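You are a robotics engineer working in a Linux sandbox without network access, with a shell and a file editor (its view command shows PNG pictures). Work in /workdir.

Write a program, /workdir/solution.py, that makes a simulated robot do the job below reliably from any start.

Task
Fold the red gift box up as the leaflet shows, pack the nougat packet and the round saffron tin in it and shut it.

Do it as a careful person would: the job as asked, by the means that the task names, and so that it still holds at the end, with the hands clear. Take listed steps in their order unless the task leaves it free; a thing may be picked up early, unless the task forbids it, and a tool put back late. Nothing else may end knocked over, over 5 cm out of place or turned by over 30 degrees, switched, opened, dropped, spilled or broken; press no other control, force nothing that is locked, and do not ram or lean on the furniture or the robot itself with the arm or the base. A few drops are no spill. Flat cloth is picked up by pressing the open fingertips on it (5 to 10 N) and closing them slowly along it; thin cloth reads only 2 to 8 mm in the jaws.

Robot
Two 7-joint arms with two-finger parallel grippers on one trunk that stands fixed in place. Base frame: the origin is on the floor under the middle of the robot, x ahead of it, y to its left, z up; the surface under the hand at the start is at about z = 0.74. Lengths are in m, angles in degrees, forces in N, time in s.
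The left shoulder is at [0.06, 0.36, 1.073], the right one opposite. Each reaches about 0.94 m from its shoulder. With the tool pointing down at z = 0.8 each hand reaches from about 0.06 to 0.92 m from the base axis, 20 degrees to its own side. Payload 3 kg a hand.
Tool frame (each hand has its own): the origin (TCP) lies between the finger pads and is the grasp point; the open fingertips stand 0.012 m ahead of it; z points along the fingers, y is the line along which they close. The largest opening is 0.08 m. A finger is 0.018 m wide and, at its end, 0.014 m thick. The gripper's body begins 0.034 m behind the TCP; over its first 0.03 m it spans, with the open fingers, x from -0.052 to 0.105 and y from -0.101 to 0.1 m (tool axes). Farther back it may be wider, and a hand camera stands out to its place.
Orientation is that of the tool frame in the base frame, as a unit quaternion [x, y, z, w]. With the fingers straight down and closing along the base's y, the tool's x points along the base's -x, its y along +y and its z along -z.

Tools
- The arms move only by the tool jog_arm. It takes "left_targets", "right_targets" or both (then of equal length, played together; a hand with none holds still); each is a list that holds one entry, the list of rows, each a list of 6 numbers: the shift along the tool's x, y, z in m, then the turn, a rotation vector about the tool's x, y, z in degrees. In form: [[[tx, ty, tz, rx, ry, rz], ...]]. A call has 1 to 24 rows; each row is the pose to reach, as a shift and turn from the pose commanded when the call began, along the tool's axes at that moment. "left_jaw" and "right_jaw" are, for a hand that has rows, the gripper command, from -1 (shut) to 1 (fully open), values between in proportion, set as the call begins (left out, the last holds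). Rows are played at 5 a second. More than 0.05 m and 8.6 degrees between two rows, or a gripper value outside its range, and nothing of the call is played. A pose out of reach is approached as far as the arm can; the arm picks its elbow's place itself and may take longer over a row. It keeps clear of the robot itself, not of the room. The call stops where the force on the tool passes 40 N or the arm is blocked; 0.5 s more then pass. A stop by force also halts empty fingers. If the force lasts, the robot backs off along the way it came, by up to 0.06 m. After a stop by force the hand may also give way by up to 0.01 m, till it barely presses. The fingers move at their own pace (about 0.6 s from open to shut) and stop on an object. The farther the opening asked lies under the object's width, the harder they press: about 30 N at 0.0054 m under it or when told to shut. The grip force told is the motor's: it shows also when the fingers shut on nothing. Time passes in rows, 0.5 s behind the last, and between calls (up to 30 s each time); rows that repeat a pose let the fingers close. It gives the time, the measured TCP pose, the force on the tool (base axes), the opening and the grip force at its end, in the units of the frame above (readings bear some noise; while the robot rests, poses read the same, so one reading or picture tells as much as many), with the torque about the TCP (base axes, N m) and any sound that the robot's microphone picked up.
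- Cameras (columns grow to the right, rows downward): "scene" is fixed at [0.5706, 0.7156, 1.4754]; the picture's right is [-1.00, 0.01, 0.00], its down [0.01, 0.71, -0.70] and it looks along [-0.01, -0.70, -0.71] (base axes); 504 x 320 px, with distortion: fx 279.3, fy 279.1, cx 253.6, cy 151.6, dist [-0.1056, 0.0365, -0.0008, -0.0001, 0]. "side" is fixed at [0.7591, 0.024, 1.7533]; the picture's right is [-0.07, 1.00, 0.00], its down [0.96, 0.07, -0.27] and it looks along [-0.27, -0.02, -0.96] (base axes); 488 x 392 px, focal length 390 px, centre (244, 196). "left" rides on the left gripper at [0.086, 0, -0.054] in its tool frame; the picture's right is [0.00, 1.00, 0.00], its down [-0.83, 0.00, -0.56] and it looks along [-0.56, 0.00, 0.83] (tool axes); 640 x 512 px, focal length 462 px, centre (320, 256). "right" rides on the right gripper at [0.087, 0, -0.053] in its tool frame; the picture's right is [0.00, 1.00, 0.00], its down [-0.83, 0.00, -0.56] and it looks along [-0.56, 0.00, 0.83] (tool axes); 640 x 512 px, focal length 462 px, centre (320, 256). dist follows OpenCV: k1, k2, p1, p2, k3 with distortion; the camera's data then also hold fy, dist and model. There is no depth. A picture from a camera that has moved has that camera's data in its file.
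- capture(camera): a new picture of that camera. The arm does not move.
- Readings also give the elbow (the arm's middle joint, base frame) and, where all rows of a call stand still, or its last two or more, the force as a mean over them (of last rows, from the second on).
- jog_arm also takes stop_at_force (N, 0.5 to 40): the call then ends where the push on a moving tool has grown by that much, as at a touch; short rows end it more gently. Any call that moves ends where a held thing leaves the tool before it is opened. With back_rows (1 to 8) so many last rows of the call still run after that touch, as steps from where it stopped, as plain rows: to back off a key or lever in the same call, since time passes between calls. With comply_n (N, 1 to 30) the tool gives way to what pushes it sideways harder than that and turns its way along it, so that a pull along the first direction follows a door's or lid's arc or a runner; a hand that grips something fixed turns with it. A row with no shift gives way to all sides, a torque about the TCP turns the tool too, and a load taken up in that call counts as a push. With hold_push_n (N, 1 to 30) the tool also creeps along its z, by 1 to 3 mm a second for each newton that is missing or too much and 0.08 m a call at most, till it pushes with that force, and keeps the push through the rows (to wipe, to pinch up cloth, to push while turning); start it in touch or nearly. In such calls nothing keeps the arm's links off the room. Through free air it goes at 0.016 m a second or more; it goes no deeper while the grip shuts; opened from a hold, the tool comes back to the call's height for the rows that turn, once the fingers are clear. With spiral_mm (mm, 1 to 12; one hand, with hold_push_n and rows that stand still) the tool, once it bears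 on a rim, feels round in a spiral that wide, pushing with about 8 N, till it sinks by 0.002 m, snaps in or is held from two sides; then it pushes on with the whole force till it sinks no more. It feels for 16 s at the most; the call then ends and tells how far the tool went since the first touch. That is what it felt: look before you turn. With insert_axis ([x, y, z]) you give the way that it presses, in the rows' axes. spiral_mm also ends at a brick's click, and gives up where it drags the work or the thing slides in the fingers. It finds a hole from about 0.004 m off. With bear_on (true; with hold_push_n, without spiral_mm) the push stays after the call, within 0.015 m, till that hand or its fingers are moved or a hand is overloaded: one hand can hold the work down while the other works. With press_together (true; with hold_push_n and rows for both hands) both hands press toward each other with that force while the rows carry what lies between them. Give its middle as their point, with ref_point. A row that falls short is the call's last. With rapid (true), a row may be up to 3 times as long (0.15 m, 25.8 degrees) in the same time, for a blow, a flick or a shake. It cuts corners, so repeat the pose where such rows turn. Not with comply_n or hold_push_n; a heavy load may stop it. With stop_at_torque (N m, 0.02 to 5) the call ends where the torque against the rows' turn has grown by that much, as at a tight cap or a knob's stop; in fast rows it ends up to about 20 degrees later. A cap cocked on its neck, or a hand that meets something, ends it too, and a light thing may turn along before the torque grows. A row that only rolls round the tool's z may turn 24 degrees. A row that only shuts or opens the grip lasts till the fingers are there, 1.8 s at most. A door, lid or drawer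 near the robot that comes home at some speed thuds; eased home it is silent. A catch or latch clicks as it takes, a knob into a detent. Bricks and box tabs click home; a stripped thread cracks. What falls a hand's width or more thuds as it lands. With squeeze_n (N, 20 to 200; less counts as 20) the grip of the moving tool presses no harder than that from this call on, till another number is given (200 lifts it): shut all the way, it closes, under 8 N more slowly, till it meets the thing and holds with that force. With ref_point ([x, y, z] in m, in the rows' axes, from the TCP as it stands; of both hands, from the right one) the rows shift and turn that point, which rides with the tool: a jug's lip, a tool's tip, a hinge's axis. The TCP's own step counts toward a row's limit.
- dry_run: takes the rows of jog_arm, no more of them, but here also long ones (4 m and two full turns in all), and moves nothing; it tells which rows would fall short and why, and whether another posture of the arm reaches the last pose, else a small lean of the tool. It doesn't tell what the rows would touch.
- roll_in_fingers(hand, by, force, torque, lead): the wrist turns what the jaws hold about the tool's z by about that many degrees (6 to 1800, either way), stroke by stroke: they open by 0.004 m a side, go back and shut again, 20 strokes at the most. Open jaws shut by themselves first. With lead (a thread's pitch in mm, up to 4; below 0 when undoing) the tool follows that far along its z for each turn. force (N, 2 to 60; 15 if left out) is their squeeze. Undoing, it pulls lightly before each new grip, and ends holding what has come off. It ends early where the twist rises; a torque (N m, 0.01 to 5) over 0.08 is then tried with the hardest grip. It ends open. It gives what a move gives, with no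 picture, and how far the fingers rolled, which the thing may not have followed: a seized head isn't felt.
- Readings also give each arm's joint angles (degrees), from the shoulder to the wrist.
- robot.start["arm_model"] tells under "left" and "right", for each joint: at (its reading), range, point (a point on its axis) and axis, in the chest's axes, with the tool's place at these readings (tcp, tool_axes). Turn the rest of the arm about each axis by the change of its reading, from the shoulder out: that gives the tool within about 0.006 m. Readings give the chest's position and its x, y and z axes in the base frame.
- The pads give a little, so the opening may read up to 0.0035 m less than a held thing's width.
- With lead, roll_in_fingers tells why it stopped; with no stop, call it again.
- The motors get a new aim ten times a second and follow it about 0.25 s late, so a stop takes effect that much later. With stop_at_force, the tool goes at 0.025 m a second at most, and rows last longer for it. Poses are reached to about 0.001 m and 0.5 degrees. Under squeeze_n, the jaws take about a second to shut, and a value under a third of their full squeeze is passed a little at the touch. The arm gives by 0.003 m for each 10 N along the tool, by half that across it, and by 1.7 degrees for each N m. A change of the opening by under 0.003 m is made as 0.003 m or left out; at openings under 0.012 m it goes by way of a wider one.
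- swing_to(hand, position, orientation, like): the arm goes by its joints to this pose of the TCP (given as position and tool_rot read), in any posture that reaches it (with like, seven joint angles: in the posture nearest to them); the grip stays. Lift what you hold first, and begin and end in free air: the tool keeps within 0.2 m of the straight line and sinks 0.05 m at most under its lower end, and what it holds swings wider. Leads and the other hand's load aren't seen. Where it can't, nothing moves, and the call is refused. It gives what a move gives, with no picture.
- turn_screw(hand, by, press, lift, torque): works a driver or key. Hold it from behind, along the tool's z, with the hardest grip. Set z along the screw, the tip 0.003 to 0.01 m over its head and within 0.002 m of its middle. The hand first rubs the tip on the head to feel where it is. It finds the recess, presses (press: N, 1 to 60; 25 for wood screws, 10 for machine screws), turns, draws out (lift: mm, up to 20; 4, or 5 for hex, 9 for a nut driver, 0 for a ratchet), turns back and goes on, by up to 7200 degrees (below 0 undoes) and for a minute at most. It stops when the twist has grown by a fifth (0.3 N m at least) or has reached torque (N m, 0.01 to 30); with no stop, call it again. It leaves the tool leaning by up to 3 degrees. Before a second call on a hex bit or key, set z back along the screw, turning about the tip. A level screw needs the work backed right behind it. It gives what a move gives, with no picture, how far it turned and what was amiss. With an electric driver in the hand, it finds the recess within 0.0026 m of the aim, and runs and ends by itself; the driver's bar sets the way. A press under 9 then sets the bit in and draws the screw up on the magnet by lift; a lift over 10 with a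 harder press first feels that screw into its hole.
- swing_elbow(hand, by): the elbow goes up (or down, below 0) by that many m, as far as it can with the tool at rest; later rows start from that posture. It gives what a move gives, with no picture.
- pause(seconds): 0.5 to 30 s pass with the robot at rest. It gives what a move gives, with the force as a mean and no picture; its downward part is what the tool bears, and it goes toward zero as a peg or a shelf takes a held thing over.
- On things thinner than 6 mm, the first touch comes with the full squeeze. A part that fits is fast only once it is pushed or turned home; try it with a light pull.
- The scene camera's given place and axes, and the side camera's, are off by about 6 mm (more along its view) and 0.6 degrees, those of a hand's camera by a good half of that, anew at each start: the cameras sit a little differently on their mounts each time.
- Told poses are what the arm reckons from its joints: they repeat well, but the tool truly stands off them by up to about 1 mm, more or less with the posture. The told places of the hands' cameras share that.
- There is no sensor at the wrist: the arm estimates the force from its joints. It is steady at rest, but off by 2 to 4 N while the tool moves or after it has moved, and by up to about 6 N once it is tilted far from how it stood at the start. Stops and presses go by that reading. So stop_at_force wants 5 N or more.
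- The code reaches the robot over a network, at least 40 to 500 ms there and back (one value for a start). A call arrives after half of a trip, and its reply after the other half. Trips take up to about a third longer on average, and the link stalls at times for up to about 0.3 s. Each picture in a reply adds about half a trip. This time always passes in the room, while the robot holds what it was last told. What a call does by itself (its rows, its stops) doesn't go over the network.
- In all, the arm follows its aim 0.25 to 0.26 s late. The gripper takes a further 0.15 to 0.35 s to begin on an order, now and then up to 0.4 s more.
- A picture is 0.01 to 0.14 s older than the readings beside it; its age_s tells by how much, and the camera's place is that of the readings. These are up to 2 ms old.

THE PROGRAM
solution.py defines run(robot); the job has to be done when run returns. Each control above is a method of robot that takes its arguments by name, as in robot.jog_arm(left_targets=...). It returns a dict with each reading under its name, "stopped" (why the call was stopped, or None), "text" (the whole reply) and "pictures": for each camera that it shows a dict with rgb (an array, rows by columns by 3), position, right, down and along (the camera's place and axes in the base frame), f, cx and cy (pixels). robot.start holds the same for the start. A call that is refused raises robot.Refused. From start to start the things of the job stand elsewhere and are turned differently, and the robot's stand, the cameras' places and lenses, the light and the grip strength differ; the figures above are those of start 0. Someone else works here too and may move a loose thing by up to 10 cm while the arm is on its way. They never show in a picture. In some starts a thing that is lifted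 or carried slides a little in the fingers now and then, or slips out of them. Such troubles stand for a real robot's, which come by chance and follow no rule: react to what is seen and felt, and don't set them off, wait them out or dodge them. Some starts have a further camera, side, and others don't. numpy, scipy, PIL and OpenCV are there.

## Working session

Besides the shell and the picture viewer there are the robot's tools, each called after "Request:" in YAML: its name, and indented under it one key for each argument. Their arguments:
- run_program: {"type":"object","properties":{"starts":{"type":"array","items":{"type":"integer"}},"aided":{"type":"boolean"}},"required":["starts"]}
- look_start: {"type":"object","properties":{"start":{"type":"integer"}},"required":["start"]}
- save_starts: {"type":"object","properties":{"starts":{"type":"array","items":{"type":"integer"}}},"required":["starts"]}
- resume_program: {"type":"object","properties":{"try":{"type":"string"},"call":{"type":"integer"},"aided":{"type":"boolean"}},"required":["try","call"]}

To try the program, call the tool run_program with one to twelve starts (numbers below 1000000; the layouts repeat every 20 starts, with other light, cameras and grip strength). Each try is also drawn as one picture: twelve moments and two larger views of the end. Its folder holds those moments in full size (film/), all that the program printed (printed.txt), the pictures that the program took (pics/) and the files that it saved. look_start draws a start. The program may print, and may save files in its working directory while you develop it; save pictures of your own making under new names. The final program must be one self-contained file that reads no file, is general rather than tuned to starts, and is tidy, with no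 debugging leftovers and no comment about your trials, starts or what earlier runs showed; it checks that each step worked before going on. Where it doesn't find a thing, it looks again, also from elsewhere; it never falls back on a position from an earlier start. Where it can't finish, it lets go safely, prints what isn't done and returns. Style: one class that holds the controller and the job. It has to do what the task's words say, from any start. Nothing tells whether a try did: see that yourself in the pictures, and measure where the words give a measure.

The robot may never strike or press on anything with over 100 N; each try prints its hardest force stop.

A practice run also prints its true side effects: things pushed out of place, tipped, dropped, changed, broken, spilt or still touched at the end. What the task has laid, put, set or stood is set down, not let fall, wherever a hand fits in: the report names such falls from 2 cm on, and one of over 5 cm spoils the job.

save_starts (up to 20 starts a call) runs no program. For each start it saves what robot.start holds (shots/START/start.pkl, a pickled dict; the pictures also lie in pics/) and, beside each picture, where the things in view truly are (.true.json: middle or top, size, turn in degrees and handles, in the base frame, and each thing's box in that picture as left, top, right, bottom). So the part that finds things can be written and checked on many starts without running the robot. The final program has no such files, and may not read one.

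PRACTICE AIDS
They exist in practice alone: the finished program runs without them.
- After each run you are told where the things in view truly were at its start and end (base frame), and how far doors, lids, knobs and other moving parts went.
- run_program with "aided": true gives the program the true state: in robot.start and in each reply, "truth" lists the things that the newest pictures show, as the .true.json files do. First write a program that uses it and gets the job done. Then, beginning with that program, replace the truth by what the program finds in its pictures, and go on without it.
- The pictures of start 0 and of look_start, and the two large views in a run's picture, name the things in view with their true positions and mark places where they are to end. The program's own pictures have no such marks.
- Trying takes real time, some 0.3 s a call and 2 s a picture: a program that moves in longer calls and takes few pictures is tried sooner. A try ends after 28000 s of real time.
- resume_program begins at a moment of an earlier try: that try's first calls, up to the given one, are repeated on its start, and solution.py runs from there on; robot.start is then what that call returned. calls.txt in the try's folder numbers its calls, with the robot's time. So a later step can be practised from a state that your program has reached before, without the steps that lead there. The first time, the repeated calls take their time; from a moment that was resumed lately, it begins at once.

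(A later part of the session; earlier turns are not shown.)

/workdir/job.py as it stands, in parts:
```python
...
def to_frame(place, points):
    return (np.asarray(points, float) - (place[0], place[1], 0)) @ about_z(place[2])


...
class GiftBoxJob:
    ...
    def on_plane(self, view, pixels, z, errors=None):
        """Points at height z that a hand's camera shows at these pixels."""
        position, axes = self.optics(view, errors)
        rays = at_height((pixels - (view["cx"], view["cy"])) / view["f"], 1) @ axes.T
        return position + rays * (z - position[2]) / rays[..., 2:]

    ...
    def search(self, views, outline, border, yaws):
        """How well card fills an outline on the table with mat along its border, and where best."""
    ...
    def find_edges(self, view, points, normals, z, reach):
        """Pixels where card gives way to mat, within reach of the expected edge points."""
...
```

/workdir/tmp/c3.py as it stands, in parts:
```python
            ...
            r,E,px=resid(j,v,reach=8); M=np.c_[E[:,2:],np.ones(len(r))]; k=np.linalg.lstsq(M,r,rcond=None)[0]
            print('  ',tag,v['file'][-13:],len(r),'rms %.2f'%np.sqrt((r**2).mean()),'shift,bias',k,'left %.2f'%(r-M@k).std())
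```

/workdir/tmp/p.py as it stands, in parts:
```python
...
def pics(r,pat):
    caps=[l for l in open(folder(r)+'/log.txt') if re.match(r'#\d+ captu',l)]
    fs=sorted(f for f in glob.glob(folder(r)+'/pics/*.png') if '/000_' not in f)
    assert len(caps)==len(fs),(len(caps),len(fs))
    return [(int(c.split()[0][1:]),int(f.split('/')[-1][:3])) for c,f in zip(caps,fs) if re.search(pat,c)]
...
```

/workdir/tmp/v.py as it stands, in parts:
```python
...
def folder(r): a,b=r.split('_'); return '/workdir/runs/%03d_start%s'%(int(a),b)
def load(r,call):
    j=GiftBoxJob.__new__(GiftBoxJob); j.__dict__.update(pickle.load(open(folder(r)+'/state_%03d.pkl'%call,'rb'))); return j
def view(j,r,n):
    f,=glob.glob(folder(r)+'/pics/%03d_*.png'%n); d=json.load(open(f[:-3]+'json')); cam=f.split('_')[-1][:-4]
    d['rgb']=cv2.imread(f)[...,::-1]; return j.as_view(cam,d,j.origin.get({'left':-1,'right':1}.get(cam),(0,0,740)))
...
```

```bash
cd /workdir; cat src/e_hold.py src/f_walls.py src/g_sides.py
```

```text
    # ---- Holding and sliding the box ----

    def hold_base(self):
        """The left hand presses on the base, out of the front wall's way."""
        rotation = fingers_down(90, 24)

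        def over(z):
            return self.touching((0, 44, z), rotation, DOWN)

        self.go(LEFT, self.pose((0, 45, 110), rotation), over(8), jaw=60)
        self.press(LEFT, over, 21)

    def hold_panel(self, hand):
        """A hand presses on the flat side panel of its side."""
        rotation = mirrored(hand, 0, 22)

        def over(z):
            return self.touching((hand * 178, 0, z), rotation, DOWN)

        self.go(hand, self.pose((hand * 190, -10, 110), rotation), over(8), jaw=76)
        self.press(hand, over, 22)

    def hold_rim(self, hand):
        """A hand presses on the top of its side wall, leaning out of the wing's way."""
        rotation = mirrored(hand, 0, 55)

        def over(z):
            return self.pose((hand * 82.5, -30, 63.5 + z), rotation, (9, 0, TIP))

        self.go(hand, self.pose((hand * 140, -30, 130), rotation), over(10), jaw=30)
        self.press(hand, over, 18)

    def stop_pressing(self, hand):
        self.go(hand, *[self.shifted(hand, (hand * x, 0, z))
                        for x, z in ((0, 11), (0, 11), (25, 18), (30, 115))])

    def at_front_wall(self, hand, y=-57, z=50, x=45, frame=None):
        return self.pose((hand * x, y, z), mirrored(hand, 0, 22), (0, 0, 0), frame)

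    def holds_card(self, hand):
        return 0.9 < self.opening(hand) < 4.5

    def pinch_front(self, hand):
        """A hand takes the front wall between its fingers, which also sets that wall upright."""
        self.go(hand, self.at_front_wall(hand, -70, 130, 170), self.at_front_wall(hand, -66, 100),
                self.at_front_wall(hand, -64, 50), jaw=40)
        self.go(hand, *[self.at_front_wall(hand)] * 2, jaw=16, step=3)
        self.set_jaw(hand, 8, rows=2)
        self.set_jaw(hand, 0, squeeze_n=30)
        self.go(hand, self.at_front_wall(hand, z=48), step=1)
        if not self.holds_card(hand):
            raise Trouble("the front wall is not between the fingers")

    def release_front(self, hand):
        self.go(hand, *[self.at_front_wall(hand)] * 4, self.at_front_wall(hand, -60, 100),
                self.at_front_wall(hand, -70, 130, 170), jaw=28)

    def slide(self, goal, grip):
        """The left hand, posed by grip in each frame, slides the box; the right keeps beside it."""
        start = np.array(self.box)
        places = [start + share * (goal - start) for share in np.linspace(0, 1, 9)[1:]]
        beside, rotation = to_frame(start, self.aim[RIGHT][0]), about_z(-start[2]) @ self.aim[RIGHT][1]
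        self.move({LEFT: [grip(place) for place in places],
                   RIGHT: [self.pose(beside, rotation, (0, 0, 0), place) for place in places]},
                  step=10, turn=4)
        self.box = goal

    def slide_by_front(self, goal):
        self.slide(goal, lambda place: self.at_front_wall(LEFT, frame=place))
        self.go(LEFT, self.at_front_wall(LEFT, z=48))

    # ---- Front and back wall, ears ----

    def feel_edge(self, hand, finger, outward, expected):
        """Slides a fingertip over the mat to a flap's edge; returns its distance and the mat's z."""
        self.go(hand, finger(expected + 12, 5))
        low = self.feel_mat(hand, finger(expected + 12, 0))
        self.go(hand, finger(expected + 12, low), finger(expected + 7, low), step=2)
        free = self.force(hand) @ outward
        for distance in np.arange(expected + 6, expected - 8, -1):
            self.go(hand, finger(distance, low))
            push = self.force(hand) @ outward - free
            if push > 4.5:
                return distance + push / 3, low
        return expected, low

    def lift_edge(self, hand, rotation, hinge, outward, length, top=90, lean=0):
        """Raises a flat flap by its free edge, with the back of a finger.

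        A first push on the edge bends the crease a little; the second gets well under the edge.
        """
        hinge, outward = at_height(hinge, 0), at_height(outward, 0)
        axis = np.cross((0, 0, 1), outward)
        back = -np.sign(rotation[:, 1] @ outward)

        def finger(distance, z, up=0, tilt=0):
            return self.pose(hinge + distance * outward + (0, 0, z), turned(axis, tilt - 1.5) @ rotation,
                             (0, back * (THICK + 0.26 * up), TIP - up))

        def bitten(angle):
            c, s = cos_sin(angle)
            return finger((radius + np.interp(angle, (25, 50), (0, 1.5))) * c, 1.5 + radius * s, 6,
                          np.interp(angle, (25, 65), (0, lean)))

        for overlap in (3.5, 5, 2.5, 6.5, 4):
            felt, low = self.feel_edge(hand, finger, outward, length)
            hinge += (felt - length) * outward
            radius = length - overlap
            arc = [cos_sin(angle) for angle in (0, 2, 5, 9, 14, 20, 26, 32) + (38,) * 13]
            with suppress(Stopped):
                self.go(hand, finger(radius + 0.5, low),
                        *[finger(radius * c, low + radius * s) for c, s in arc])
                self.go(hand, finger(length + 6, low + radius * 0.55), finger(length + 8, low + 4),
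                        finger(length + 7, low + 0.5), step=8)
                radius = length - 2.5
                self.go(hand, finger(length + 2, low + 0.5),
                        bitten(np.degrees(np.arcsin((low + 5) / radius))), step=2)
                self.go(hand, *[bitten(a) for a in (9, 13, 19, 26, 33, *range(40, top + 1, 10))], step=12)
                beneath = grid(range(30, 49, 6), range(-36, 37, 12), 0) @ np.array([outward, axis, DOWN])
                if self.bare(hand, hinge * np.abs(outward) + beneath):
                    return
            self.go(hand, finger(length + 12, 65))
        raise Trouble("a flap does not come up from the table")

    def fold_front_wall(self):
        """Raises the front wall and creases it far over, so that it springs back to upright."""
        def pushing(angle, radius=44, swivel=1, rise=0):
            c, s = cos_sin(angle)
            rotation = about_x(np.interp(angle, (70, 130), (10, 15))) @ fingers_down(-90 * swivel)
            return self.touching((27, -57 - radius * c, 1 + radius * s + rise), rotation, (0, 1, 0))

        self.swing(LEFT, self.pose((0, 60, 200), fingers_down(90, 20)), POSTURE[LEFT])
        self.swing(RIGHT, self.pose((27, -140, 200), fingers_down(0)), POSTURE[RIGHT])
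        self.hold_base()
        self.go(RIGHT, self.pose((27, -138, 150), fingers_down(0)), jaw=0)
        self.lift_edge(RIGHT, fingers_down(0), (27, -56), (0, -1), 60, top=70, lean=12)
        self.go(RIGHT, *[pushing(72, swivel=share) for share in np.linspace(0, 1, 10)],
                *[pushing(angle) for angle in range(80, 151, 10)])
        self.wait(9)
        self.go(RIGHT, *[pushing(angle) for angle in (130, 110, 90)], pushing(70, 50),
                pushing(60, 70), pushing(60, 70, rise=50))

    def raise_back_wall(self):
        """Takes the tuck flap and leads the lid over the box, which draws the back wall up."""
        rotation = fingers_down(180)

        def tips(y, z):
            return self.pose((-15, y, z), rotation)

        def leading(wall, lid):
            (c1, s1), (c2, s2) = cos_sin(wall), cos_sin(wall + lid)
            taut = np.interp(wall, (0, 40), (110, 112.5))
            return self.pose((-15, 56 + 62 * c1 + taut * c2, 1 + 62 * s1 + taut * s2),
                             about_x(np.clip(wall - 120, 0, 20)) @ rotation, (0, 0, TIP + 26))

        self.go(LEFT, self.pose((0, 50, 60), fingers_down(90, 20)), tips(303, 100), jaw=0)
        self.set_elbow(LEFT)
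        self.hold_panel(RIGHT)
        self.refit(BLANK_EDGES[BLANK_EDGES[:, 1] > -55])
        self.lift_edge(LEFT, rotation, (-15, 228), (0, 1), 53)
        self.go(LEFT, tips(275, 40), tips(298, 30), tips(298, 62), step=12)
        self.go(LEFT, tips(262, 62), tips(262, 28), tips(250, 28), tips(238, 30), tips(226, 30),
                jaw=34, step=10)
        self.set_jaw(LEFT, 0, rows=4, squeeze_n=20)
        if not self.holds_card(LEFT):
            raise Trouble("the tuck flap is not between the fingers")
        self.go(LEFT, *[leading(0, lid) for lid in (5, 15, 25)],
                *[leading(wall, 20) for wall in (*range(10, 131, 10), *[135] * 8, *range(130, 69, -10))],
                step=25)
        self.go(LEFT, *[self.aim[LEFT]] * 3, self.shifted(LEFT, (0, 0, 65)), jaw=40)

    def crease_back_wall(self):
        """Pushes the back wall far over from behind, so that it springs back to upright."""
        def pushing(angle, gap=0, rise=0):
            c, s = cos_sin(angle)
            rotation = fingers_down(90, np.interp(angle, (80, 125), (38, 15)))
            return self.touching((10, 57 + 54 * c + gap, 1 + 54 * s + rise), rotation, (0, -1, 0))

        self.go(LEFT, self.pose((0, 190, 260), fingers_down(135, 10)), pushing(75, 100, 120),
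                pushing(75, 60), pushing(75, 15), jaw=30)
        self.go(LEFT, *[pushing(angle) for angle in (*range(80, 141, 10), 151)], step=10)
        self.wait(9)
        self.go(LEFT, *[pushing(angle) for angle in range(140, 79, -10)], pushing(75, 60),
                pushing(75, 100, 120), self.pose((0, 190, 270), fingers_down(135, 10)))
        if not self.bare(LEFT, grid(range(-40, 41, 10), range(110, 171, 10), 0)):
            raise Trouble("the back wall does not stay up")
        self.go(LEFT, self.pose((-30, -70, 270), fingers_down(180)))

    def turn_for_ears(self):
        """The left hand slides the box by its front wall to where the ears are within reach."""
        def tips(y, z, frame=None):
            return self.pose((-30, y, z), fingers_down(180), frame=frame)

        self.set_elbow(LEFT)
        self.go(LEFT, tips(-64, 90), tips(-62, 40), jaw=40)
        self.go(LEFT, tips(-57, 40), step=3)
        self.set_jaw(LEFT, 0, rows=4, squeeze_n=20)
        if not self.holds_card(LEFT):
            raise Trouble("the front wall is not between the fingers")
        self.stop_pressing(RIGHT)
        self.slide(FOR_EARS, lambda place: tips(-57, 40.5, place))
        self.hold_panel(RIGHT)
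        self.go(LEFT, *[tips(-57, 40)] * 3, tips(-77, 42), tips(-95, 42), tips(-85, 50),
                tips(-80, 100), jaw=40)

    def fold_front_ear(self, hand):
        def pushing(angle, gap=0, rise=0):
            slant = np.interp(angle, (55, 105), (1, 0))
            z = np.interp(angle, (0, 30, 60), (17, 18, 22)) + rise
            radius, off = np.interp(angle, (90, 135), (39, 41)), 1 + gap
            c, s = cos_sin(angle)
            return self.pose((hand * (83.5 + radius * c + off * s), -60 + radius * s - off * c, z),
                             fingers_down(-90, 9 * slant, -15 * slant * hand),
                             (-HALF_FINGER * np.clip((90 - angle) / 15, -1, 1), hand * THICK, TIP))

        self.set_elbow(hand)
        self.go(hand, pushing(0, 32, 80), jaw=0)
        self.refit()
        self.go(hand, pushing(0, 32), pushing(0, 14))
        self.go(hand, *[pushing(angle) for angle in range(0, 166, 15)], step=10)
        self.wait(4)
        self.go(hand, *[pushing(angle) for angle in (150, 135, 120, *range(110, 69, -5))],
                pushing(70, 5, 80), step=15)

    def fold_back_ear(self, hand):
        """The inner face of the rear finger hooks the ear from behind, below the lid's wing."""
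        def hooking(angle, out=0, gap=0, rise=0):
            c, s = cos_sin(angle)
            radius, off = np.interp(angle, (0, 30, 90, 110), (45, 42, 42, 38)) + out, 1 + gap
            rotation = mirrored(hand, -min(angle, 90), np.interp(angle, (10, 30, 70), (38, 28, 12)))
            return self.pose((hand * (83.5 + radius * c + off * s), 59.5 - radius * s + off * c,
                              np.interp(angle, (10, 30), (32, 28)) + rise), rotation,
                             (-9 * np.clip((angle - 90) / 20, 0, 1), -hand * 25, TIP))

        self.set_elbow(hand)
        self.go(hand, self.pose((hand * 190, -50, 95), mirrored(hand, 0, 15)), hooking(0, 45, 26, 40),
                hooking(0, 35, 26), hooking(0, 0, 26), hooking(0, 0, 12), jaw=50)
        self.go(hand, *[hooking(angle) for angle in (*range(0, 151, 15), 160)], step=10)
        self.wait(5)
        self.go(hand, *[hooking(angle) for angle in (140, 120, 110, *range(100, 69, -5))],
                hooking(70, 3, 5, 72), step=12)

    def ear_stands(self, hand, end):
        """Whether an ear's pale cut edge runs along the side of the base, from its front or back end."""
        self.go(hand, self.pose((hand * 150, -70, 110), fingers_down(-90)), jaw=0)
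        across = grid(hand * np.arange(66, 94, 0.5), end * np.arange(32, 47, 2), 55)
        card, mat = self.shows(self.refit()[hand], across)
        return (1 - card - mat).max(axis=0).mean() > 0.6

    def fold_ears(self, hand):
        """One hand folds both ears of its side while the other presses on its panel."""
        for fold, end in ((self.fold_front_ear, -1), (self.fold_back_ear, 1)):
            self.insist(hand, partial(fold, hand), partial(self.ear_stands, hand, end),
                        "an ear does not stay folded in")
        self.stop_pressing(-hand)
        self.set_elbow(hand)
        self.hold_panel(hand)

    def straighten_walls(self):
        """Pushes the front and the back wall upright again, as the ears have levered them out."""
        def tips(y, z, face=1):
            return self.pose((-40, y, z), fingers_down(-90), (-HALF_FINGER * face, 0, TIP))

        self.set_elbow(LEFT)
        self.go(LEFT, self.pose((-150, -70, 110), fingers_down(-90)), jaw=0)
        self.refit()
        self.go(LEFT, tips(-105, 100), tips(-105, 38))
        self.go(LEFT, tips(-91, 38), tips(-59, 38), step=6)
        self.go(LEFT, tips(-72, 38), step=1.5)
        self.go(LEFT, tips(-90, 100), tips(-70, 260), tips(185, 260, -1), tips(185, 180, -1))
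        self.go(LEFT, tips(130, 185, -1), tips(100, 195, -1), tips(30, 195, -1), step=12)
        self.go(LEFT, tips(90, 195, -1), step=5)
        self.go(LEFT, tips(100, 260, -1), self.pose((-230, -20, 260), fingers_down(-90)),
                self.pose((-230, -20, 130), fingers_down(-90)))

    # ---- Side walls ----

    def fold_side_wall(self, hand):
        """Raises a side panel, rolls its inner half over the ears and clicks its tabs home."""
        rotation = fingers_down(-90)

        def finger(x, z, jaw=0, y=-3):
            return self.pose((hand * x, y, z), rotation, (0, hand * (THICK + jaw / 2), TIP))

        def curling(outer, inner, jaw):
            x, z = ((86, 1) + 61.5 * np.array(cos_sin(outer)) + 5 * np.array(cos_sin(outer + inner / 2))
                    + 45 * np.array(cos_sin(outer + inner)) + cos_sin(outer + inner - 90))
            return finger(x, z, jaw)

        def astride(x, z):
            return self.pose((hand * x, -3, z), rotation)

        self.go(hand, finger(220, 130, y=-20), jaw=0)
        self.refit(PANEL_EDGES[PANEL_EDGES[:, 0] * hand > 0])
        self.go(hand, finger(220, 60, y=-20))
        if hand == LEFT:
            self.set_elbow(hand)
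        self.lift_edge(hand, rotation, (hand * 150, -20), (hand, 0), 62, top=80)
        for jaw, angles in ((0, ((5, 78), (20, 70), (30, 66), (40, 62))), (14, ((50, 60),)),
                            (28, ((62, 58),)), (42, ((75, 60),)), (52, ((88, 68), (90, 80), (90, 90)))):
            self.go(hand, *[curling(outer, inner, jaw) for outer, inner in angles], jaw=jaw, step=12)
        for angle in (10, 35, 55, 70, 82):
            c, s = cos_sin(angle)
            jaw = 7.5 + 44 * c
            self.go(hand, *[astride(88 - jaw / 2, max(65 - 46 * s, 21))] * 2, jaw=jaw, step=8,
                    squeeze_n=20)
        self.go(hand, *[astride(84, 21)] * 8, jaw=5)
        heard = self.reading["text"]
        for newtons in (15, *[30] * 8):
            if "click" not in heard:
                self.set_jaw(hand, None, rows=8, hold_push_n=newtons, bear_on=True)
                heard += self.reading["text"]
        self.go(hand, *[astride(84, 21)] * 4, astride(84, 125), jaw=24)
        heard += self.reading["text"]
        self.swing(hand, self.pose((hand * 170, -40, 140), rotation))
        if "click" not in heard:
            raise Trouble("the tabs of a side wall do not click in")

    def fold_left_wall(self):
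        self.stop_pressing(RIGHT)
        self.refit()
        self.pinch_front(RIGHT)
        self.fold_side_wall(LEFT)

    def fold_right_wall(self):
        self.pinch_front(LEFT)
        self.release_front(RIGHT)
        self.slide_by_front(FOR_RIGHT_WALL)
        self.set_elbow(LEFT)
        self.fold_side_wall(RIGHT)
        self.slide_by_front(FOR_PACKING)
        self.release_front(LEFT)
```

```bash
cd /workdir; cat src/h_pack.py src/i_lid.py src/j_job.py; cat dev/h.py; cat dev/l2.sh; cat tmp/v.py tmp/p.py
```

```text
    # ---- Packing ----

    def find_gift(self, gift):
        """Looks down on the table beside the box, from one place after another."""
        for x, y in ((470, -190), (600, -170), (520, -360), (370, -200), (500, -20)):
            self.go(RIGHT, (np.array([x, y, 330.0]), fingers_down(180, -20)), jaw=68)
            contrast, place = self.spot(*self.look(RIGHT), gift, (x - 20, y), 250, (BOARD / 2,))
            if contrast > 0.1:
                return place
        raise Trouble(f"the {gift.name} is not to be seen")

    def sight_gift(self, gift, near):
        """Place of a gift under the right hand, and the height of the board or mat it lies on."""
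        view, = self.look(RIGHT)
        contrast, place = self.spot(view, gift, near, 40, np.arange(0, 13, 1.5))
        if contrast < gift.contrast:
            raise Trouble(f"the {gift.name} is no longer where it was")
        beside = to_base(place, grid(range(-20, 21, 5), (-30, 30), BOARD / 2))
        floor = 0 if self.sample(view, view["mat"], beside).mean() > 0.6 else BOARD
        return self.spot(view, gift, place, 10, (floor,))[1], floor

    def take_gift(self, gift):
        def over(z):
            return self.pose((gift.off_middle, 0, floor + 9 + z), fingers_down(0, 5), frame=place)

        place, floor = self.find_gift(gift), BOARD
        self.go(RIGHT, over(150), over(90))
        place, floor = self.sight_gift(gift, place)
        self.go(RIGHT, over(60), over(32))
        place, floor = self.sight_gift(gift, place)
        self.go(RIGHT, over(28))
        self.go(RIGHT, over(0), stop_at_force=8)
        self.set_jaw(RIGHT, 0, rows=6, squeeze_n=20)
        self.go(RIGHT, over(35), step=20, carrying=True)
        if not self.holds(gift):
            raise Slipped(f"the {gift.name} is not between the fingers")

    def holds(self, gift):
        return abs(self.opening(RIGHT) - gift.width) < 5

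    def put_gift(self, gift):
        x, y = np.subtract(gift.slot, (0, gift.off_middle))

        def tips(x, y, z):
            return self.pose((x, y, z), about_y(gift.roll) @ fingers_down(-90, 5))

        self.go(RIGHT, tips(245, -25, 65), tips(170, -25, 95), tips(x, y - 10, 95), tips(x, y, 80),
                tips(x, y, gift.tips_z + 22), step=25, carrying=True)
        with suppress(Stopped):
            self.go(RIGHT, tips(x, y, gift.tips_z), stop_at_force=8, carrying=True)
        self.set_jaw(RIGHT, self.opening(RIGHT) + 4.5, rows=4)
        self.go(RIGHT, tips(x, y, 75), step=20)

    def locate_box(self):
        """Finds the folded box by its foot, looking again from higher up where that is needed."""
        known = self.box
        for corner in ((105, -85, 135), (140, -100, 260)):
            self.go(RIGHT, self.pose(corner, fingers_down(-45), frame=known))
            views = self.look(RIGHT)
            match, self.box = self.search(views, FOOT, FOOT[:3], known[2] + np.arange(-45, 46, 3))
            if match > 0.5 and self.fit_box(views, FOOT_EDGES, 0.5) > 25:
                return
        raise Trouble("the box is not to be seen")

    def return_box(self):
        """Slides the box back to its place for packing if it has been pushed away from there."""
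        off = np.subtract(self.box, FOR_PACKING)
        if np.hypot(*off[:2]) > 20 or abs(off[2]) > 8:
            self.go(RIGHT, self.pose((200, -60, 200), fingers_down(-90)))
            self.rise(LEFT, 270)
            self.go(LEFT, self.at_front_wall(LEFT, -70, 270, 170))
            self.pinch_front(LEFT)
            self.slide_by_front(FOR_PACKING)
            self.release_front(LEFT)

    def packed(self, gift):
        """Whether the right hand, looking in over the front wall, sees a gift on the box's floor."""
        self.go(RIGHT, self.pose((0, -25, 130), fingers_down(-90, -5)))
        contrast, place = self.spot(*self.look(RIGHT), gift, self.box, 80, np.arange(CARD, 9, 1.5))
        x, y, _ = to_frame(self.box, at_height(place[:2], 0))
        return contrast > gift.contrast and abs(x) < 62 and abs(y) < 36

    def set_down(self, gift):
        """Lowers a gift that the right hand holds onto whatever is under it, and leaves it there."""
        if self.holds(gift):
            with suppress(Stopped):
                self.go(RIGHT, self.shifted(RIGHT, (0, 0, 18 - self.aim[RIGHT][0][2])), stop_at_force=8)
            self.set_jaw(RIGHT, gift.width + 5, rows=4)
        self.rise(RIGHT, 190)

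    def pack(self, gift):
        for _ in range(6):
            try:
                self.take_gift(gift)
                self.put_gift(gift)
            except Trouble as trouble:
                print(f"Looking again: {trouble}")
                self.set_down(gift)
            self.locate_box()
            self.return_box()
            if self.packed(gift):
                return
        raise Trouble(f"the {gift.name} does not get into the box")

    # ---- The lid ----

    def fold_wing(self, hand):
        """The rear finger sweeps a wing forward, then both fingers crease it against the lid."""
        rotation = mirrored(hand, 0, 55)

        def sweeping(angle, radius, gap=0):
            c, s = cos_sin(angle)
            off = 1 + gap
            return self.pose((hand * (78 + radius * c + off * s), 55 - radius * s + off * c, 121), rotation,
                             (-9, hand * (24 + np.interp(angle, (70, 110), (THICK, 0))), TIP))

        def tips(x, y, z=121):
            return self.pose((hand * x, y, z), rotation, (-9, 0, TIP))

        self.go(hand, self.pose((hand * 230, -20, 150), rotation), jaw=48)
        self.set_elbow(hand)
        self.go(hand, self.pose((hand * 220, 105, 130), rotation), sweeping(0, 75, 14), sweeping(0, 36, 14))
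        self.go(hand, *[sweeping(angle, np.interp(angle, (0, 65, 135), (36, 42, 34)))
                        for angle in range(0, 136, 15)], step=10)
        for jaw in (32, 22, 10):
            self.go(hand, *[tips(54, 56.5 - jaw / 2)] * 2, jaw=jaw, squeeze_n=20)
        self.wait(5)
        self.go(hand, tips(54, 51.5), tips(54, 50), tips(60, 46), tips(100, 46, 131), jaw=40, step=8)
        self.go(hand, self.pose((hand * 170, 20, 170), rotation))

    def wing_folded(self, hand):
        self.go(hand, self.pose((hand * 150, -40, 240), mirrored(hand, 0, 10)))
        return self.bare(hand, grid(hand * np.arange(102, 123, 4), 54, range(115, 141, 5)))

    def fold_wings(self):
        def fold(hand):
            self.insist(hand, partial(self.fold_wing, hand), partial(self.wing_folded, hand),
                        "a wing of the lid does not stay folded")

        self.pinch_front(RIGHT)
        fold(LEFT)
        self.hold_rim(LEFT)
        self.release_front(RIGHT)
        fold(RIGHT)

    @staticmethod
    def on_tuck(lid, tuck, distance):
        """Point of the tuck flap, for the lid's angle from upright and the flap's angle to the lid."""
        (c1, s1), (c2, s2) = cos_sin(lid), cos_sin(lid + tuck)
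        return np.array([10, 56.5 - 110 * s1 - distance * s2, 63 + 110 * c1 + distance * c2])

    def fold_tuck(self):
        """Bends the tuck flap forward between the fingers, then creases it with the palm."""
        def gripping(lid, tuck, distance=35):
            return self.pose(self.on_tuck(lid, tuck, distance), about_x(lid + tuck) @ fingers_down(0),
                             (0, 0, 0))

        def palming(lid, tuck, shift=(0, 0, 0)):
            return self.pose(self.on_tuck(lid, tuck, 54) + shift,
                             about_x(max(0, lid + tuck - 90)) @ fingers_down(0), (0, 40, -34))

        self.go(RIGHT, self.pose((170, 20, 270), fingers_down(0, 25)), gripping(0, 0, 85), gripping(0, 0),
                jaw=60)
        self.set_jaw(RIGHT, 20, rows=2)
        self.set_jaw(RIGHT, 0, rows=4, squeeze_n=20)
        if not self.holds_card(RIGHT):
            raise Trouble("the tuck flap is not between the fingers")
        self.go(RIGHT, *[gripping(-tuck / 4, tuck) for tuck in (10, 20, 30, 40, *[50] * 10)])
        self.go(RIGHT, *[gripping(-12.5, 50)] * 3, palming(-3, 25, (0, -22, 15)), jaw=80)
        self.go(RIGHT, palming(-5, 35), palming(-8, 50), palming(-14, 70), palming(-18, 90),
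                palming(-20, 108), palming(-20, 125), step=10)
        self.wait(5)
        self.go(RIGHT, palming(-15, 105), palming(-8, 80), palming(-8, 80, (0, 0, 65)), step=15)

    def tuck_folded(self):
        """Whether the right hand sees the tuck flap reach forward from the top of the lid."""
        self.go(RIGHT, self.pose((10, 70, 235), fingers_down(0)), jaw=56)
        flap = np.array([self.on_tuck(-10, 71, distance) for distance in range(22, 41, 3)])
        card, _ = self.shows(*self.look(RIGHT), flap + grid(range(-72, -63, 2), 0, 0))
        return card.mean() > 0.5

    def close_lid(self):
        """Wedges lid and tuck flap between the fingers and leads the flap in behind the front wall."""
        def rear_tip(point, jaw, roll=0):
            return self.pose(point, about_x(roll) @ fingers_down(0), (0, -jaw / 2, TIP))

        def astride(lid):
            roll = max(lid - 31, 0)
            behind, before = np.tan(np.radians([lid - roll, 62 - lid + roll]))
            depth = 28 / (behind + before)
            off = about_x(roll) @ (0, 1 + depth * behind, -depth)
            return rear_tip(self.on_tuck(lid, 0, 0) + off, 30, roll)

        def on_lid(lid, jaw, roll=0):
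            return rear_tip(self.on_tuck(lid, 0, -27) + (0, 0, 1), jaw, roll)

        self.go(RIGHT, rear_tip((10, 95, 225), 46, -12), jaw=46)
        self.go(RIGHT, rear_tip((10, 95, 162), 46, -12), step=8)
        self.go(RIGHT, *[rear_tip((10, 77, 162), 30, -12)] * 3, jaw=30, squeeze_n=20)
        self.go(RIGHT, *[astride(lid) for lid in (0, 7)], step=6)
        self.stop_pressing(LEFT)
        self.go(RIGHT, *[astride(lid) for lid in (15, 23, 31, 40, 49, 58, 66)], step=8)
        self.go(RIGHT, on_lid(68, 30, 24), on_lid(71, 30, 14), step=4, turn=5)
        self.go(RIGHT, *[on_lid(73, 46, 6)] * 2, on_lid(76, 46), jaw=46)
        self.go(RIGHT, *[on_lid(lid, 46) for lid in (80, 84, 87, 89)], step=2)
        self.go(RIGHT, self.shifted(RIGHT, (0, 0, 60)), step=8)

    def press_lid_home(self):
        def over(z):
            return self.pose((10, -36, 64 + z), fingers_down(0))

        self.go(RIGHT, over(70), over(10), jaw=0, step=15)
        self.press(RIGHT, over, 13)
        self.wait(4)
        self.go(RIGHT, over(10), over(65), step=20)

    def is_shut(self):
        """Whether no card stands up over the box's top or out before its front wall."""
        self.rise(RIGHT, 200)
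        self.locate_box()
        self.go(RIGHT, self.pose((120, -75, 180), fingers_down(0, 15)), jaw=80)
        view, = self.look(RIGHT)
        above = grid(-78, range(-50, -9, 5), range(74, 85, 5))
        before = grid(range(-50, 51, 10), range(-71, -64, 3), (15, 25))
        return all(self.shows(view, points)[0].mean() < 0.15 for points in (above, before))

    def shut_box(self):
        self.insist(RIGHT, self.fold_tuck, self.tuck_folded, "the tuck flap does not stay folded")
        self.close_lid()
        self.insist(RIGHT, self.press_lid_home, self.is_shut, "the lid does not stay shut")

    # ---- The job ----

    def fold_long_walls(self):
        self.fold_front_wall()
        self.raise_back_wall()
        self.crease_back_wall()

    def fold_all_ears(self):
        self.turn_for_ears()
        self.fold_ears(LEFT)
        self.fold_ears(RIGHT)
        self.straighten_walls()

    def clear_hands(self):
        """Lets go of whatever card the hands hold and lifts them off the box."""
        for hand in NAME:
            with suppress(Trouble, self.robot.Refused):
                self.set_jaw(hand, self.opening(hand) + 30, rows=4)
                self.rise(hand, 250)

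    def work(self):
        steps = (("bring the flat box within reach", self.fetch_blank),
                 ("fold up the front and the back wall", self.fold_long_walls),
                 ("fold in the ears", self.fold_all_ears),
                 ("fold and lock the left wall", self.fold_left_wall),
                 ("fold and lock the right wall", self.fold_right_wall),
                 ("pack the nougat packet", partial(self.pack, NOUGAT)),
                 ("pack the saffron tin", partial(self.pack, TIN)),
                 ("fold the wings of the lid", self.fold_wings),
                 ("shut the lid", self.shut_box))
        for number, (_, step) in enumerate(steps):
            try:
                step()
            except (Trouble, self.robot.Refused) as trouble:
                print(f"Stopped: {trouble}. Not done: {'; '.join(what for what, _ in steps[number:])}.")
                break
        else:
            print("The box is folded, packed and shut.")
        self.clear_hands()


def run(robot):
    GiftBoxJob(robot).work()
"""Practice harness: logs the job against the truth, saves states for resuming."""
import sys,pickle,glob,os,time,traceback
sys.path.insert(0,'/workdir')
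import numpy as np
import job
from job import *
np.set_printoptions(precision=1,suppress=True,linewidth=220)
SHORT={'front wall':'F','back wall':'B','lid':'lid','tuck flap':'tuck','left front ear':'LFe','right front ear':'RFe','left back ear':'LBe','right back ear':'RBe','left outer wall':'Lo','left wall top':'Lt','left inner wall':'Li','right outer wall':'Ro','right wall top':'Rt','right inner wall':'Ri','left lid wing':'Lw','right lid wing':'Rw'}
class Spy:
    def __init__(s,r): s.r=r; s.start=r.start; s.n=0; s.truth={}; s.now={}; s.Refused=r.Refused; s.see(r.start); s.worst=[999,0,0]
    def see(s,r):
        if 'truth' in r: s.now={t['name']:t for t in r['truth']}; s.truth.update(s.now)
    def __getattr__(s,k):
        f=getattr(s.r,k)
        def g(**a):
            r=f(**a); s.n+=1; s.see(r); s.after(k,a,r); return r
        return g
class Dev(GiftBoxJob):
    verbose=True
    def __init__(s,robot,resume=None,at=None,box=None):
        spy=Spy(robot); spy.after=s.after; s.said=None; s.out=open('log.txt','w')
        if resume:
            st=pickle.load(open('/workdir/runs/%03d_start%d/state_%03d.pkl'%resume,'rb')); s.__dict__.update(st); s.robot=spy; spy.n=at or resume[2]
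            if at: s.reading=robot.start; s.aim={h:s.measured(h) for h in NAME}; s.box=box or s.box
        else: super().__init__(spy)
    def log(s,*a): print(*a,file=s.out,flush=True)
    def say(s,*a): s.log(*a); print(*a)
    def state(s):
        b=s.robot.truth.get('red gift box'); o=''
        if b and s.box is not None:
            e=to_frame(s.box,np.array(b['centre'])*1000-(0,0,TABLE)); o='[%+.0f %+.0f %+.0f%s] '%(e[0],e[1],wrapped(b['yaw']-s.box[2]),' tilt%d'%b['tilt'] if b['tilt'] else '')
        for k,v in SHORT.items():
            t=s.robot.truth.get('red gift box '+k)
            if t and abs(t['now'])>2.5: o+='%s=%.0f '%(v,t['now'])
        for k in('nougat packet','round saffron tin'):
            t=s.robot.truth.get(k)
            if t and s.box is not None and getattr(s,'items',0): o+='%s%s%s '%(k[:3],to_frame(s.box,np.array(t['centre'])*1000-(0,0,TABLE)).round().astype(int),'tilt%d'%t['tilt'] if t.get('tilt') else '')
        return o
    def find_gift(s,g): s.items=1; return super().find_gift(g)
    def spot(s,v,g,*a):
        r=super().spot(v,g,*a); t=s.robot.truth.get('round saffron tin' if g is TIN or g.name==TIN.name else g.name)
        s.log('   spot %.2f'%r[0],np.array(r[1]),t and np.array(t['centre'][:2])*1000-r[1][:2]); return r
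    def after(s,k,a,r):
        f=sys._getframe(2); names=[]
        while f and len(names)<3:
            if f.f_code.co_filename.endswith('job.py') and f.f_code.co_name not in('move','go','set_jaw','look','wait','<listcomp>'): names.append('%s:%d'%(f.f_code.co_name,f.f_lineno))
            f=f.f_back
        o='#%d %s %s'%(s.robot.n,k[:5],names[0] if names else '')
        if k=='capture': o+=' '+a['camera']
        else:
            s.reading=r
            for h in NAME:
                if NAME[h]+'_targets' in a or a.get('hand')==NAME[h]:
                    q=r[NAME[h]+'_joint angles']; F=s.force(h) if s.box is not None else np.zeros(3)
                    o+=' | %s p%s F%s w%.0f q4 %.0f q6 %.0f q7 %.0f'%(NAME[h][0],to_frame(s.box or (0,0,0),s.measured(h)[0]).round().astype(int),F.round().astype(int),s.opening(h),q[3],q[5],q[6])
            for l in r['text'].split('\n'):
                if not l.startswith(('t:','left_','right_','chest','left joints','right joints','stops so far')): o+='\n   >> '+l[:250]
            if r['stopped'] and 'left the tool' not in r['stopped']: print('STOP',s.robot.n,names,r['stopped'][:90])
        st=s.state()
        if st!=s.said: o+='\n      '+st
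        s.said=st; s.log(o)
    def mark(s,tag):
        pickle.dump({k:v for k,v in s.__dict__.items() if k not in('robot','out')},open('state_%03d.pkl'%s.robot.n,'wb'))
        (s.say if tag=='end' else s.log)('== %d t%.0f %s %s'%(s.robot.n,s.reading['t'],tag,s.state()))
    def fit_box(s,*a,**k):
        n=super().fit_box(*a,**k); s.log('   fit',n,np.array(s.box),s.state()[:14],*['%s %s'%(c[0],np.r_[e[:3],e[3:]*10]) for c,e in s.mount_error.items() if k.get('calibrate')]); return n
    def search(s,*a):
        r=super().search(*a); s.log('   match %.2f'%r[0]); return r
    def feel_edge(s,hand,finger,outward,expected):
        r=super().feel_edge(hand,finger,outward,expected); s.log('   felt %+.1f low %.1f'%(r[0]-expected,r[1]),s.state()[:14]); return r
    def shows(s,v,P):
        r=super().shows(v,P); s.log('   shows card %.2f mat %.2f edge %.2f'%(r[0].mean(),r[1].mean(),(1-r[0]-r[1]).max(axis=0).mean())); return r
    def whole(s,skip=0):
        ok=s.steps(*['fetch_blank','fold_front_wall','raise_back_wall','crease_back_wall','turn_for_ears',('fold_ears',LEFT),('fold_ears',RIGHT),'straighten_walls','fold_left_wall','fold_right_wall',('pack',NOUGAT),('pack',TIN),'fold_wings','shut_box'][skip:])
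        s.clear_hands(); s.mark('end')
    fine=()
    def move(s,ways,**k):
        f=sys._getframe(1)
        while f.f_code.co_name in('go','set_jaw'): f=f.f_back
        if f.f_code.co_name not in s.fine: return super().move(ways,**k)
        for ps in zip(*ways.values()): super().move({h:[p] for h,p in zip(ways,ps)},**k)
    def steps(s,*steps):
        for st in steps:
            name,*args=st if isinstance(st,tuple) else (st,)
            try: getattr(s,name)(*args)
            except Trouble as e: s.say('TROUBLE',name,e); return False
            s.mark(name+''.join(' %s'%(getattr(a,'name',a),) for a in args))
        return True
#!/bin/bash
W=${W:-260} /workdir/dev/lg.sh "$@" | sed -E 's/nou\[[^]]*\](tilt[0-9]+)? ?//; s/rou\[[^]]*\](tilt[0-9]+)?//; s/LFe=[0-9]+ RFe=[0-9]+ LBe=[0-9]+ RBe=[0-9]+ Lo=[0-9]+ Lt=[0-9]+ Li=[0-9]+ Ro=[0-9]+ Rt=[0-9]+ Ri=[0-9]+//; s/ +/ /g' | cut -c1-160
import sys; sys.path.insert(0,'/workdir')
import pickle,glob,json,numpy as np,cv2,job
from job import *
np.set_printoptions(precision=2,suppress=True,linewidth=200)
def folder(r): a,b=r.split('_'); return '/workdir/runs/%03d_start%s'%(int(a),b)
def load(r,call):
    j=GiftBoxJob.__new__(GiftBoxJob); j.__dict__.update(pickle.load(open(folder(r)+'/state_%03d.pkl'%call,'rb'))); return j
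def view(j,r,n):
    f,=glob.glob(folder(r)+'/pics/%03d_*.png'%n); d=json.load(open(f[:-3]+'json')); cam=f.split('_')[-1][:-4]
    d['rgb']=cv2.imread(f)[...,::-1]; return j.as_view(cam,d,j.origin.get({'left':-1,'right':1}.get(cam),(0,0,740)))
def draw(j,v,*sets,size=(480,384)):
    im=v['rgb'][...,::-1].copy()
    for P,c in zip(sets,((255,255,0),(0,255,255),(255,0,255),(255,255,255))):
        for p in j.project(v,to_base(j.box,P)):
            if abs(p).max()<2000: cv2.circle(im,(int(p[0]),int(p[1])),2,c,-1)
    return cv2.resize(im[::-1,::-1],size,interpolation=cv2.INTER_AREA)
def sheet(ims,n=3):
    ims=list(ims)+[ims[0]*0]*(-len(ims)%n); cv2.imwrite('/workdir/tmp/a.png',np.vstack([np.hstack(ims[i:i+n]) for i in range(0,len(ims),n)]))
from v import *
import re,time
def pics(r,pat):
    caps=[l for l in open(folder(r)+'/log.txt') if re.match(r'#\d+ captu',l)]
    fs=sorted(f for f in glob.glob(folder(r)+'/pics/*.png') if '/000_' not in f)
    assert len(caps)==len(fs),(len(caps),len(fs))
    return [(int(c.split()[0][1:]),int(f.split('/')[-1][:3])) for c,f in zip(caps,fs) if re.search(pat,c)]
if __name__=='__main__':
  for r,c in (('92_16',388),('92_4',305),('92_1',336),('92_11',368)):
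    for call,n in [p for p in pics(r,'refit') if p[0]>c][:2]:
        j=load(r,c); v=view(j,r,n); t=time.time()
        m,j.box=j.search([v],FOOT,FOOT[:3],np.arange(-120,-59,3)); b=j.box
        k=j.fit_box([v],FOOT_EDGES,0.5)
        print(r,call,'%.2f'%m,b,k,np.array(j.box),'%.1f'%(time.time()-t))
```

```bash
cd /workdir; ls -t tmp | head -12; for f in $(ls -t tmp/*.py | head -3); do echo "--- $f"; cat $f; done; cat tmp/ed.py; cat dev/lg.sh
```

```text
t.py
p.py
a.png
ed.py
e1.py
v.py
it2.py
it.py
c5.py
c4.py
c3.py
c2.py
--- tmp/t.py
from p import *
for r in ('96_4','96_1','96_11','96_7','96_2','96_19','92_16'):
    L=open(folder(r)+'/log.txt').read()
    c=int(re.search(r'== (\d+)',L).group(1)); j=load(r,c); mean=np.array(j.box); j.origin={h:np.array([0,0,740.]) for h in NAME}
    V=[view(j,r,n) for call,n in pics(r,'survey') if call<=c][-6:]
    E=BLANK_EDGES
    found=[]
    for v in V:
        j.box=tuple(mean+(0,2.4 if v['camera']=='left' else -2.4,0)); found.append(j.find_edges(v,E[:,:2],E[:,2:],CARD,4))
    names=['sx','sy','delta','scx','scy','tiltx','tilty','f']
    def mis(u,on):
        errs={'left':u[3:9],'right':u[9:15]}; out=[]; p=dict(zip(names,u[15:]*on))
        for v,(cl,px) in zip(V,found):
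            sg=1 if v['camera']=='right' else -1
            b=u[:3]+np.r_[p['sx'],p['sy'],0]*sg
            R=about_x(sg*p['tiltx'])@about_y(p['tilty'])
            w=dict(v,axes=R@v['axes'],f=v['f']*(1+p['f']/100))
            g=((to_frame(b,j.on_plane(w,px,CARD,errs))[:,:2]-E[cl,:2]*(1+np.r_[p['scx'],p['scy']]/100))*E[cl,2:]).sum(1)-p['delta']
            out.append(g)
        return np.concatenate([3*u[3:15]/np.tile([3,3,3,.35,.35,.35],2),u[15:]*0.01]+out)
    o=r
    for on in (('sx','sy'),('scx','scy'),('tiltx',),('f',),('sx','sy','scx','scy','delta')):
        m=np.array([n in on for n in names])
        f=least_squares(mis,np.r_[mean,np.zeros(12+len(names))],args=(m,),loss='soft_l1')
        o+=' | c%.0f %s z%s'%(f.cost,f.x[15:][m].round(1),f.x[[5,11]].round().astype(int))
    print(o.replace('  ',' '))
--- tmp/p.py
from v import *
import re,time
def pics(r,pat):
    caps=[l for l in open(folder(r)+'/log.txt') if re.match(r'#\d+ captu',l)]
    fs=sorted(f for f in glob.glob(folder(r)+'/pics/*.png') if '/000_' not in f)
    assert len(caps)==len(fs),(len(caps),len(fs))
    return [(int(c.split()[0][1:]),int(f.split('/')[-1][:3])) for c,f in zip(caps,fs) if re.search(pat,c)]
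if __name__=='__main__':
  for r,c in (('92_16',388),('92_4',305),('92_1',336),('92_11',368)):
    for call,n in [p for p in pics(r,'refit') if p[0]>c][:2]:
        j=load(r,c); v=view(j,r,n); t=time.time()
        m,j.box=j.search([v],FOOT,FOOT[:3],np.arange(-120,-59,3)); b=j.box
        k=j.fit_box([v],FOOT_EDGES,0.5)
        print(r,call,'%.2f'%m,b,k,np.array(j.box),'%.1f'%(time.time()-t))
--- tmp/ed.py
def sub(f,a,b):
    s=open('/workdir/src/'+f).read(); assert s.count(a)==1,(f,a,s.count(a)); open('/workdir/src/'+f,'w').write(s.replace(a,b))
def between(f,a,b,new):
    s=open('/workdir/src/'+f).read(); i=s.index(a); j=s.index(b,i) if b else len(s); open('/workdir/src/'+f,'w').write(s[:i]+new+s[j:])
def sub(f,a,b):
    s=open('/workdir/src/'+f).read(); assert s.count(a)==1,(f,a,s.count(a)); open('/workdir/src/'+f,'w').write(s.replace(a,b))
def between(f,a,b,new):
    s=open('/workdir/src/'+f).read(); i=s.index(a); j=s.index(b,i) if b else len(s); open('/workdir/src/'+f,'w').write(s[:i]+new+s[j:])
#!/bin/bash
# lg.sh RUN_START FROM TO [grep -v pattern]
r=${1%%_*}; s=${1#*_}
sed -E 's/jog_a //; s/ q4 [-0-9]+ q6 [-0-9]+ q7 [-0-9]+//g; s/LFe=(89|9[01]) RFe=(89|9[01]) LBe=90 RBe=90 Lo=90 Lt=(89|9[01]) Li=(89|9[01]) Ro=90 Rt=(89|9[01]) Ri=(89|9[01])//; s/F=(89|9[01]) B=(89|9[01])//' /workdir/runs/$(printf %03d $r)_start$s/log.txt | paste -sd' ' | sed 's/  */ /g; s/ #/\n#/g; s/ == [^#]*/\n/g' | awk -v a=$2 -v b=$3 '{n=substr($1,2)+0} n>=a&&n<=b' | grep -v -E "${4:-zzzz}" | sed -E 's/ \| / /g; s/\[ /[/g; s/captu //' | cut -c1-${W:-150}
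```

```bash
cd /workdir; ls shots | head -30; ls shots/4 shots/4/pics; python - <<'E'
import json,glob
for s in (0,4,7):
    f=glob.glob(f'shots/{s}/pics/*scene*.true.json')
    if not f: continue
    d=json.load(open(f[0]))
    d=d if isinstance(d,list) else d.get('things',d)
    for t in d: print(s,json.dumps(t)[:260])
    break
E
```

```text
0
1
10
11
12
13
14
15
16
17
18
19
2
3
4
5
6
7
8
9
shots/4:
pics
start.pkl

shots/4/pics:
000_left.json
000_left.png
000_left.true.json
000_right.json
000_right.png
000_right.true.json
000_scene.json
000_scene.png
000_scene.true.json
000_side.json
000_side.png
000_side.true.json
0 {"name": "red gift box", "centre": [0.552, 0.146, 0.741], "size": [0.171, 0.112, 0.002], "yaw": -9.0, "tilt": 0, "foot_top_z": [0.74, 0.742], "box": [227, 166, 283, 199]}
0 {"name": "nougat packet", "centre": [0.446, -0.228, 0.759], "size": [0.085, 0.05, 0.02], "yaw": 36.0, "tilt": 0, "foot_top_z": [0.749, 0.769]}
0 {"name": "red gift box inside", "top": [0.552, 0.15, 0.742], "size": [0.132, 0.086], "yaw": -9.0}
0 {"name": "round saffron tin", "centre": [0.508, -0.302, 0.758], "size": [0.051, 0.051, 0.018], "yaw": 48.0, "tilt": 0, "foot_top_z": [0.749, 0.767], "box": [258, 93, 270, 103]}
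0 {"name": "red gift box left back ear", "centre": [0.458, 0.247, 0.741], "handles": [[0.438, 0.246, 0.741]], "moves": "turns", "axis": [0.15, 0.99, 0.0], "pivot": [0.483, 0.245, 0.741], "now": 0.0, "shut_open": [90.0, 0.0], "box": [278, 199, 297, 215]}
0 {"name": "red gift box left outer wall", "centre": [0.436, 0.164, 0.741], "moves": "turns", "axis": [0.15, 0.99, 0.0], "pivot": [0.467, 0.159, 0.741], "now": -0.0, "shut_open": [90.0, 0.0], "box": [281, 172, 302, 202]}
0 {"name": "red gift box back wall", "centre": [0.565, 0.232, 0.741], "moves": "turns", "axis": [0.99, -0.15, 0.0], "pivot": [0.56, 0.201, 0.741], "now": -0.0, "shut_open": [90.0, 0.0], "box": [224, 193, 280, 215]}
0 {"name": "red gift box left wall top", "centre": [0.403, 0.169, 0.741], "moves": "turns", "axis": [0.15, 0.99, 0.0], "pivot": [0.406, 0.169, 0.741], "now": 0.0, "shut_open": [90.0, 0.0], "box": [301, 174, 303, 201]}
0 {"name": "red gift box left lid wing", "centre": [0.479, 0.334, 0.741], "handles": [[0.458, 0.348, 0.741]], "moves": "turns", "axis": [0.15, 0.99, 0.0], "pivot": [0.502, 0.328, 0.741], "now": 0.0, "shut_open": [90.0, 0.0], "box": [274, 216, 294, 248]}
0 {"name": "gift board", "centre": [0.475, -0.262, 0.744], "size": [0.14, 0.2, 0.009], "yaw": 40.0, "tilt": 0, "foot_top_z": [0.74, 0.749], "box": [245, 90, 272, 120]}
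0 {"name": "red gift box left inner wall", "centre": [0.371, 0.174, 0.741], "handles": [[0.348, 0.178, 0.741]], "moves": "turns", "axis": [0.15, 0.99, 0.0], "pivot": [0.401, 0.17, 0.741], "now": 0.0, "shut_open": [90.0, 0.0], "box": [302, 174, 322, 202]}
0 {"name": "red gift box lid", "centre": [0.578, 0.317, 0.741], "moves": "turns", "axis": [0.99, -0.15, 0.0], "pivot": [0.57, 0.263, 0.741], "now": 0.0, "shut_open": [90.0, 0.0], "box": [218, 209, 276, 249]}
0 {"name": "red gift box left front ear", "centre": [0.432, 0.078, 0.741], "handles": [[0.413, 0.085, 0.741]], "moves": "turns", "axis": [0.15, 0.99, 0.0], "pivot": [0.456, 0.072, 0.741], "now": -0.0, "shut_open": [90.0, 0.0], "box": [283, 167, 298, 173]}
0 {"name": "red gift box front wall", "centre": [0.538, 0.061, 0.741], "moves": "turns", "axis": [-0.99, 0.15, 0.0], "pivot": [0.543, 0.091, 0.741], "now": 0.0, "shut_open": [90.0, 0.0], "box": [234, 153, 283, 172]}
0 {"name": "red gift box right back ear", "centre": [0.672, 0.214, 0.741], "handles": [[0.69, 0.207, 0.741]], "moves": "turns", "axis": [-0.15, -0.99, 0.0], "pivot": [0.648, 0.22, 0.741], "now": 0.0, "shut_open": [90.0, 0.0], "box": [209, 191, 228, 208]}
0 {"name": "red gift box tuck flap", "centre": [0.591, 0.399, 0.741], "handles": [[0.594, 0.419, 0.741]], "moves": "turns", "axis": [0.99, -0.15, 0.0], "pivot": [0.587, 0.371, 0.741], "now": -0.0, "shut_open": [90.0, 0.0], "box": [216, 242, 272, 269]}
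```

```bash
cd /workdir; ls runs | tail -40 | tr '\n' ' '; cat > tmp/g.py <<'E'
from p import *
from scipy.sparse import lil_matrix
H=np.array(HALF_OUTLINE); n=len(H)
def samples():
    S=[];I=[]
    for i,(a,b) in enumerate(zip(OUTLINE,np.roll(OUTLINE,-1,axis=0))):
        L=np.linalg.norm(b-a); al=(b-a)/L
        k=i if i<n else 2*n-2-i
        for s in np.arange(7,L-6,4):
            e=(*(a+s*al),al[1],-al[0])
            if abs(e[0])<210 or abs(e[1])<16: S.append(e); I.append(k)
    return np.array(S),np.array(I)
E,I=samples(); ks=sorted(set(I)); I=np.array([ks.index(i) for i in I])
D=[]
for r in ('96_4','96_1','96_11','96_7','96_2','96_19','92_16'):
    L=open(folder(r)+'/log.txt').read()
    c=int(re.search(r'== (\d+)',L).group(1)); j=load(r,c); mean=np.array(j.box); j.origin={h:np.array([0,0,740.]) for h in NAME}
    V=[view(j,r,n_) for call,n_ in pics(r,'survey') if call<=c][-6:]
    found=[]
    for v in V:
        j.box=tuple(mean+(0,2.4 if v['camera']=='left' else -2.4,0)); found.append(j.find_edges(v,E[:,:2],E[:,2:],CARD,4))
    D.append((r,j,mean,V,found))
def one(d,u,off):
    r,j,mean,V,found=d; errs={'left':u[3:9],'right':u[9:15]}
    return np.concatenate([1*u[3:15]/np.tile([2,2,2,.25,.25,.25],2)]+[((to_frame(u[:3],j.on_plane(v,px,CARD,errs))[:,:2]-E[cl,:2])*E[cl,2:]).sum(1)-off[I[cl]] for v,(cl,px) in zip(V,found)])
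def mis(x): return np.concatenate([one(d,x[15*i:15*i+15],x[15*len(D):]) for i,d in enumerate(D)]+[x[15*len(D):]*0.02])
x0=np.concatenate([np.r_[d[2],np.zeros(12)] for d in D]+[np.zeros(len(ks))])
f=least_squares(mis,x0,loss='soft_l1',max_nfev=25)
off=f.x[15*len(D):]
for k,o in zip(ks,off): print(OUTLINE[k],OUTLINE[k+1],'%.1f'%o,sum((I[cl]==ks.index(k)).sum() for d in D for cl,_ in d[4]))
for i,d in enumerate(D):
    u=f.x[15*i:15*i+15]; g=one(d,u,off)[12:]; print(d[0],(u[:3]-d[2]).round(1),u[3:6].round(1),u[6:9].round(2),u[9:12].round(1),u[12:].round(2),'rms %.2f'%g.std())
E
PYTHONPATH=tmp python tmp/g.py
```

```text
074_start13 075_start16 075_start2 076_start4 077_start4 078_start4 079_start4 080_start4 081_start4 082_start4 083_start4 084_start4 085_start4 086_start4 087_start1 087_start11 087_start13 087_start15 087_start4 088_start16 088_start4 089_start4 090_start4 091_start1 091_start11 091_start16 091_start4 092_start1 092_start11 092_start16 092_start4 093_start16 094_start16 095_start16 096_start1 096_start11 096_start19 096_start2 096_start4 096_start7 Traceback (most recent call last):
  File "/workdir/tmp/g.py", line 1, in <module>
    from p import *
  File "/workdir/tmp/p.py", line 1, in <module>
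    from v import *
  File "/workdir/tmp/v.py", line 2, in <module>
    import pickle,glob,json,numpy as np,cv2,job
ModuleNotFoundError: No module named 'cv2'
```

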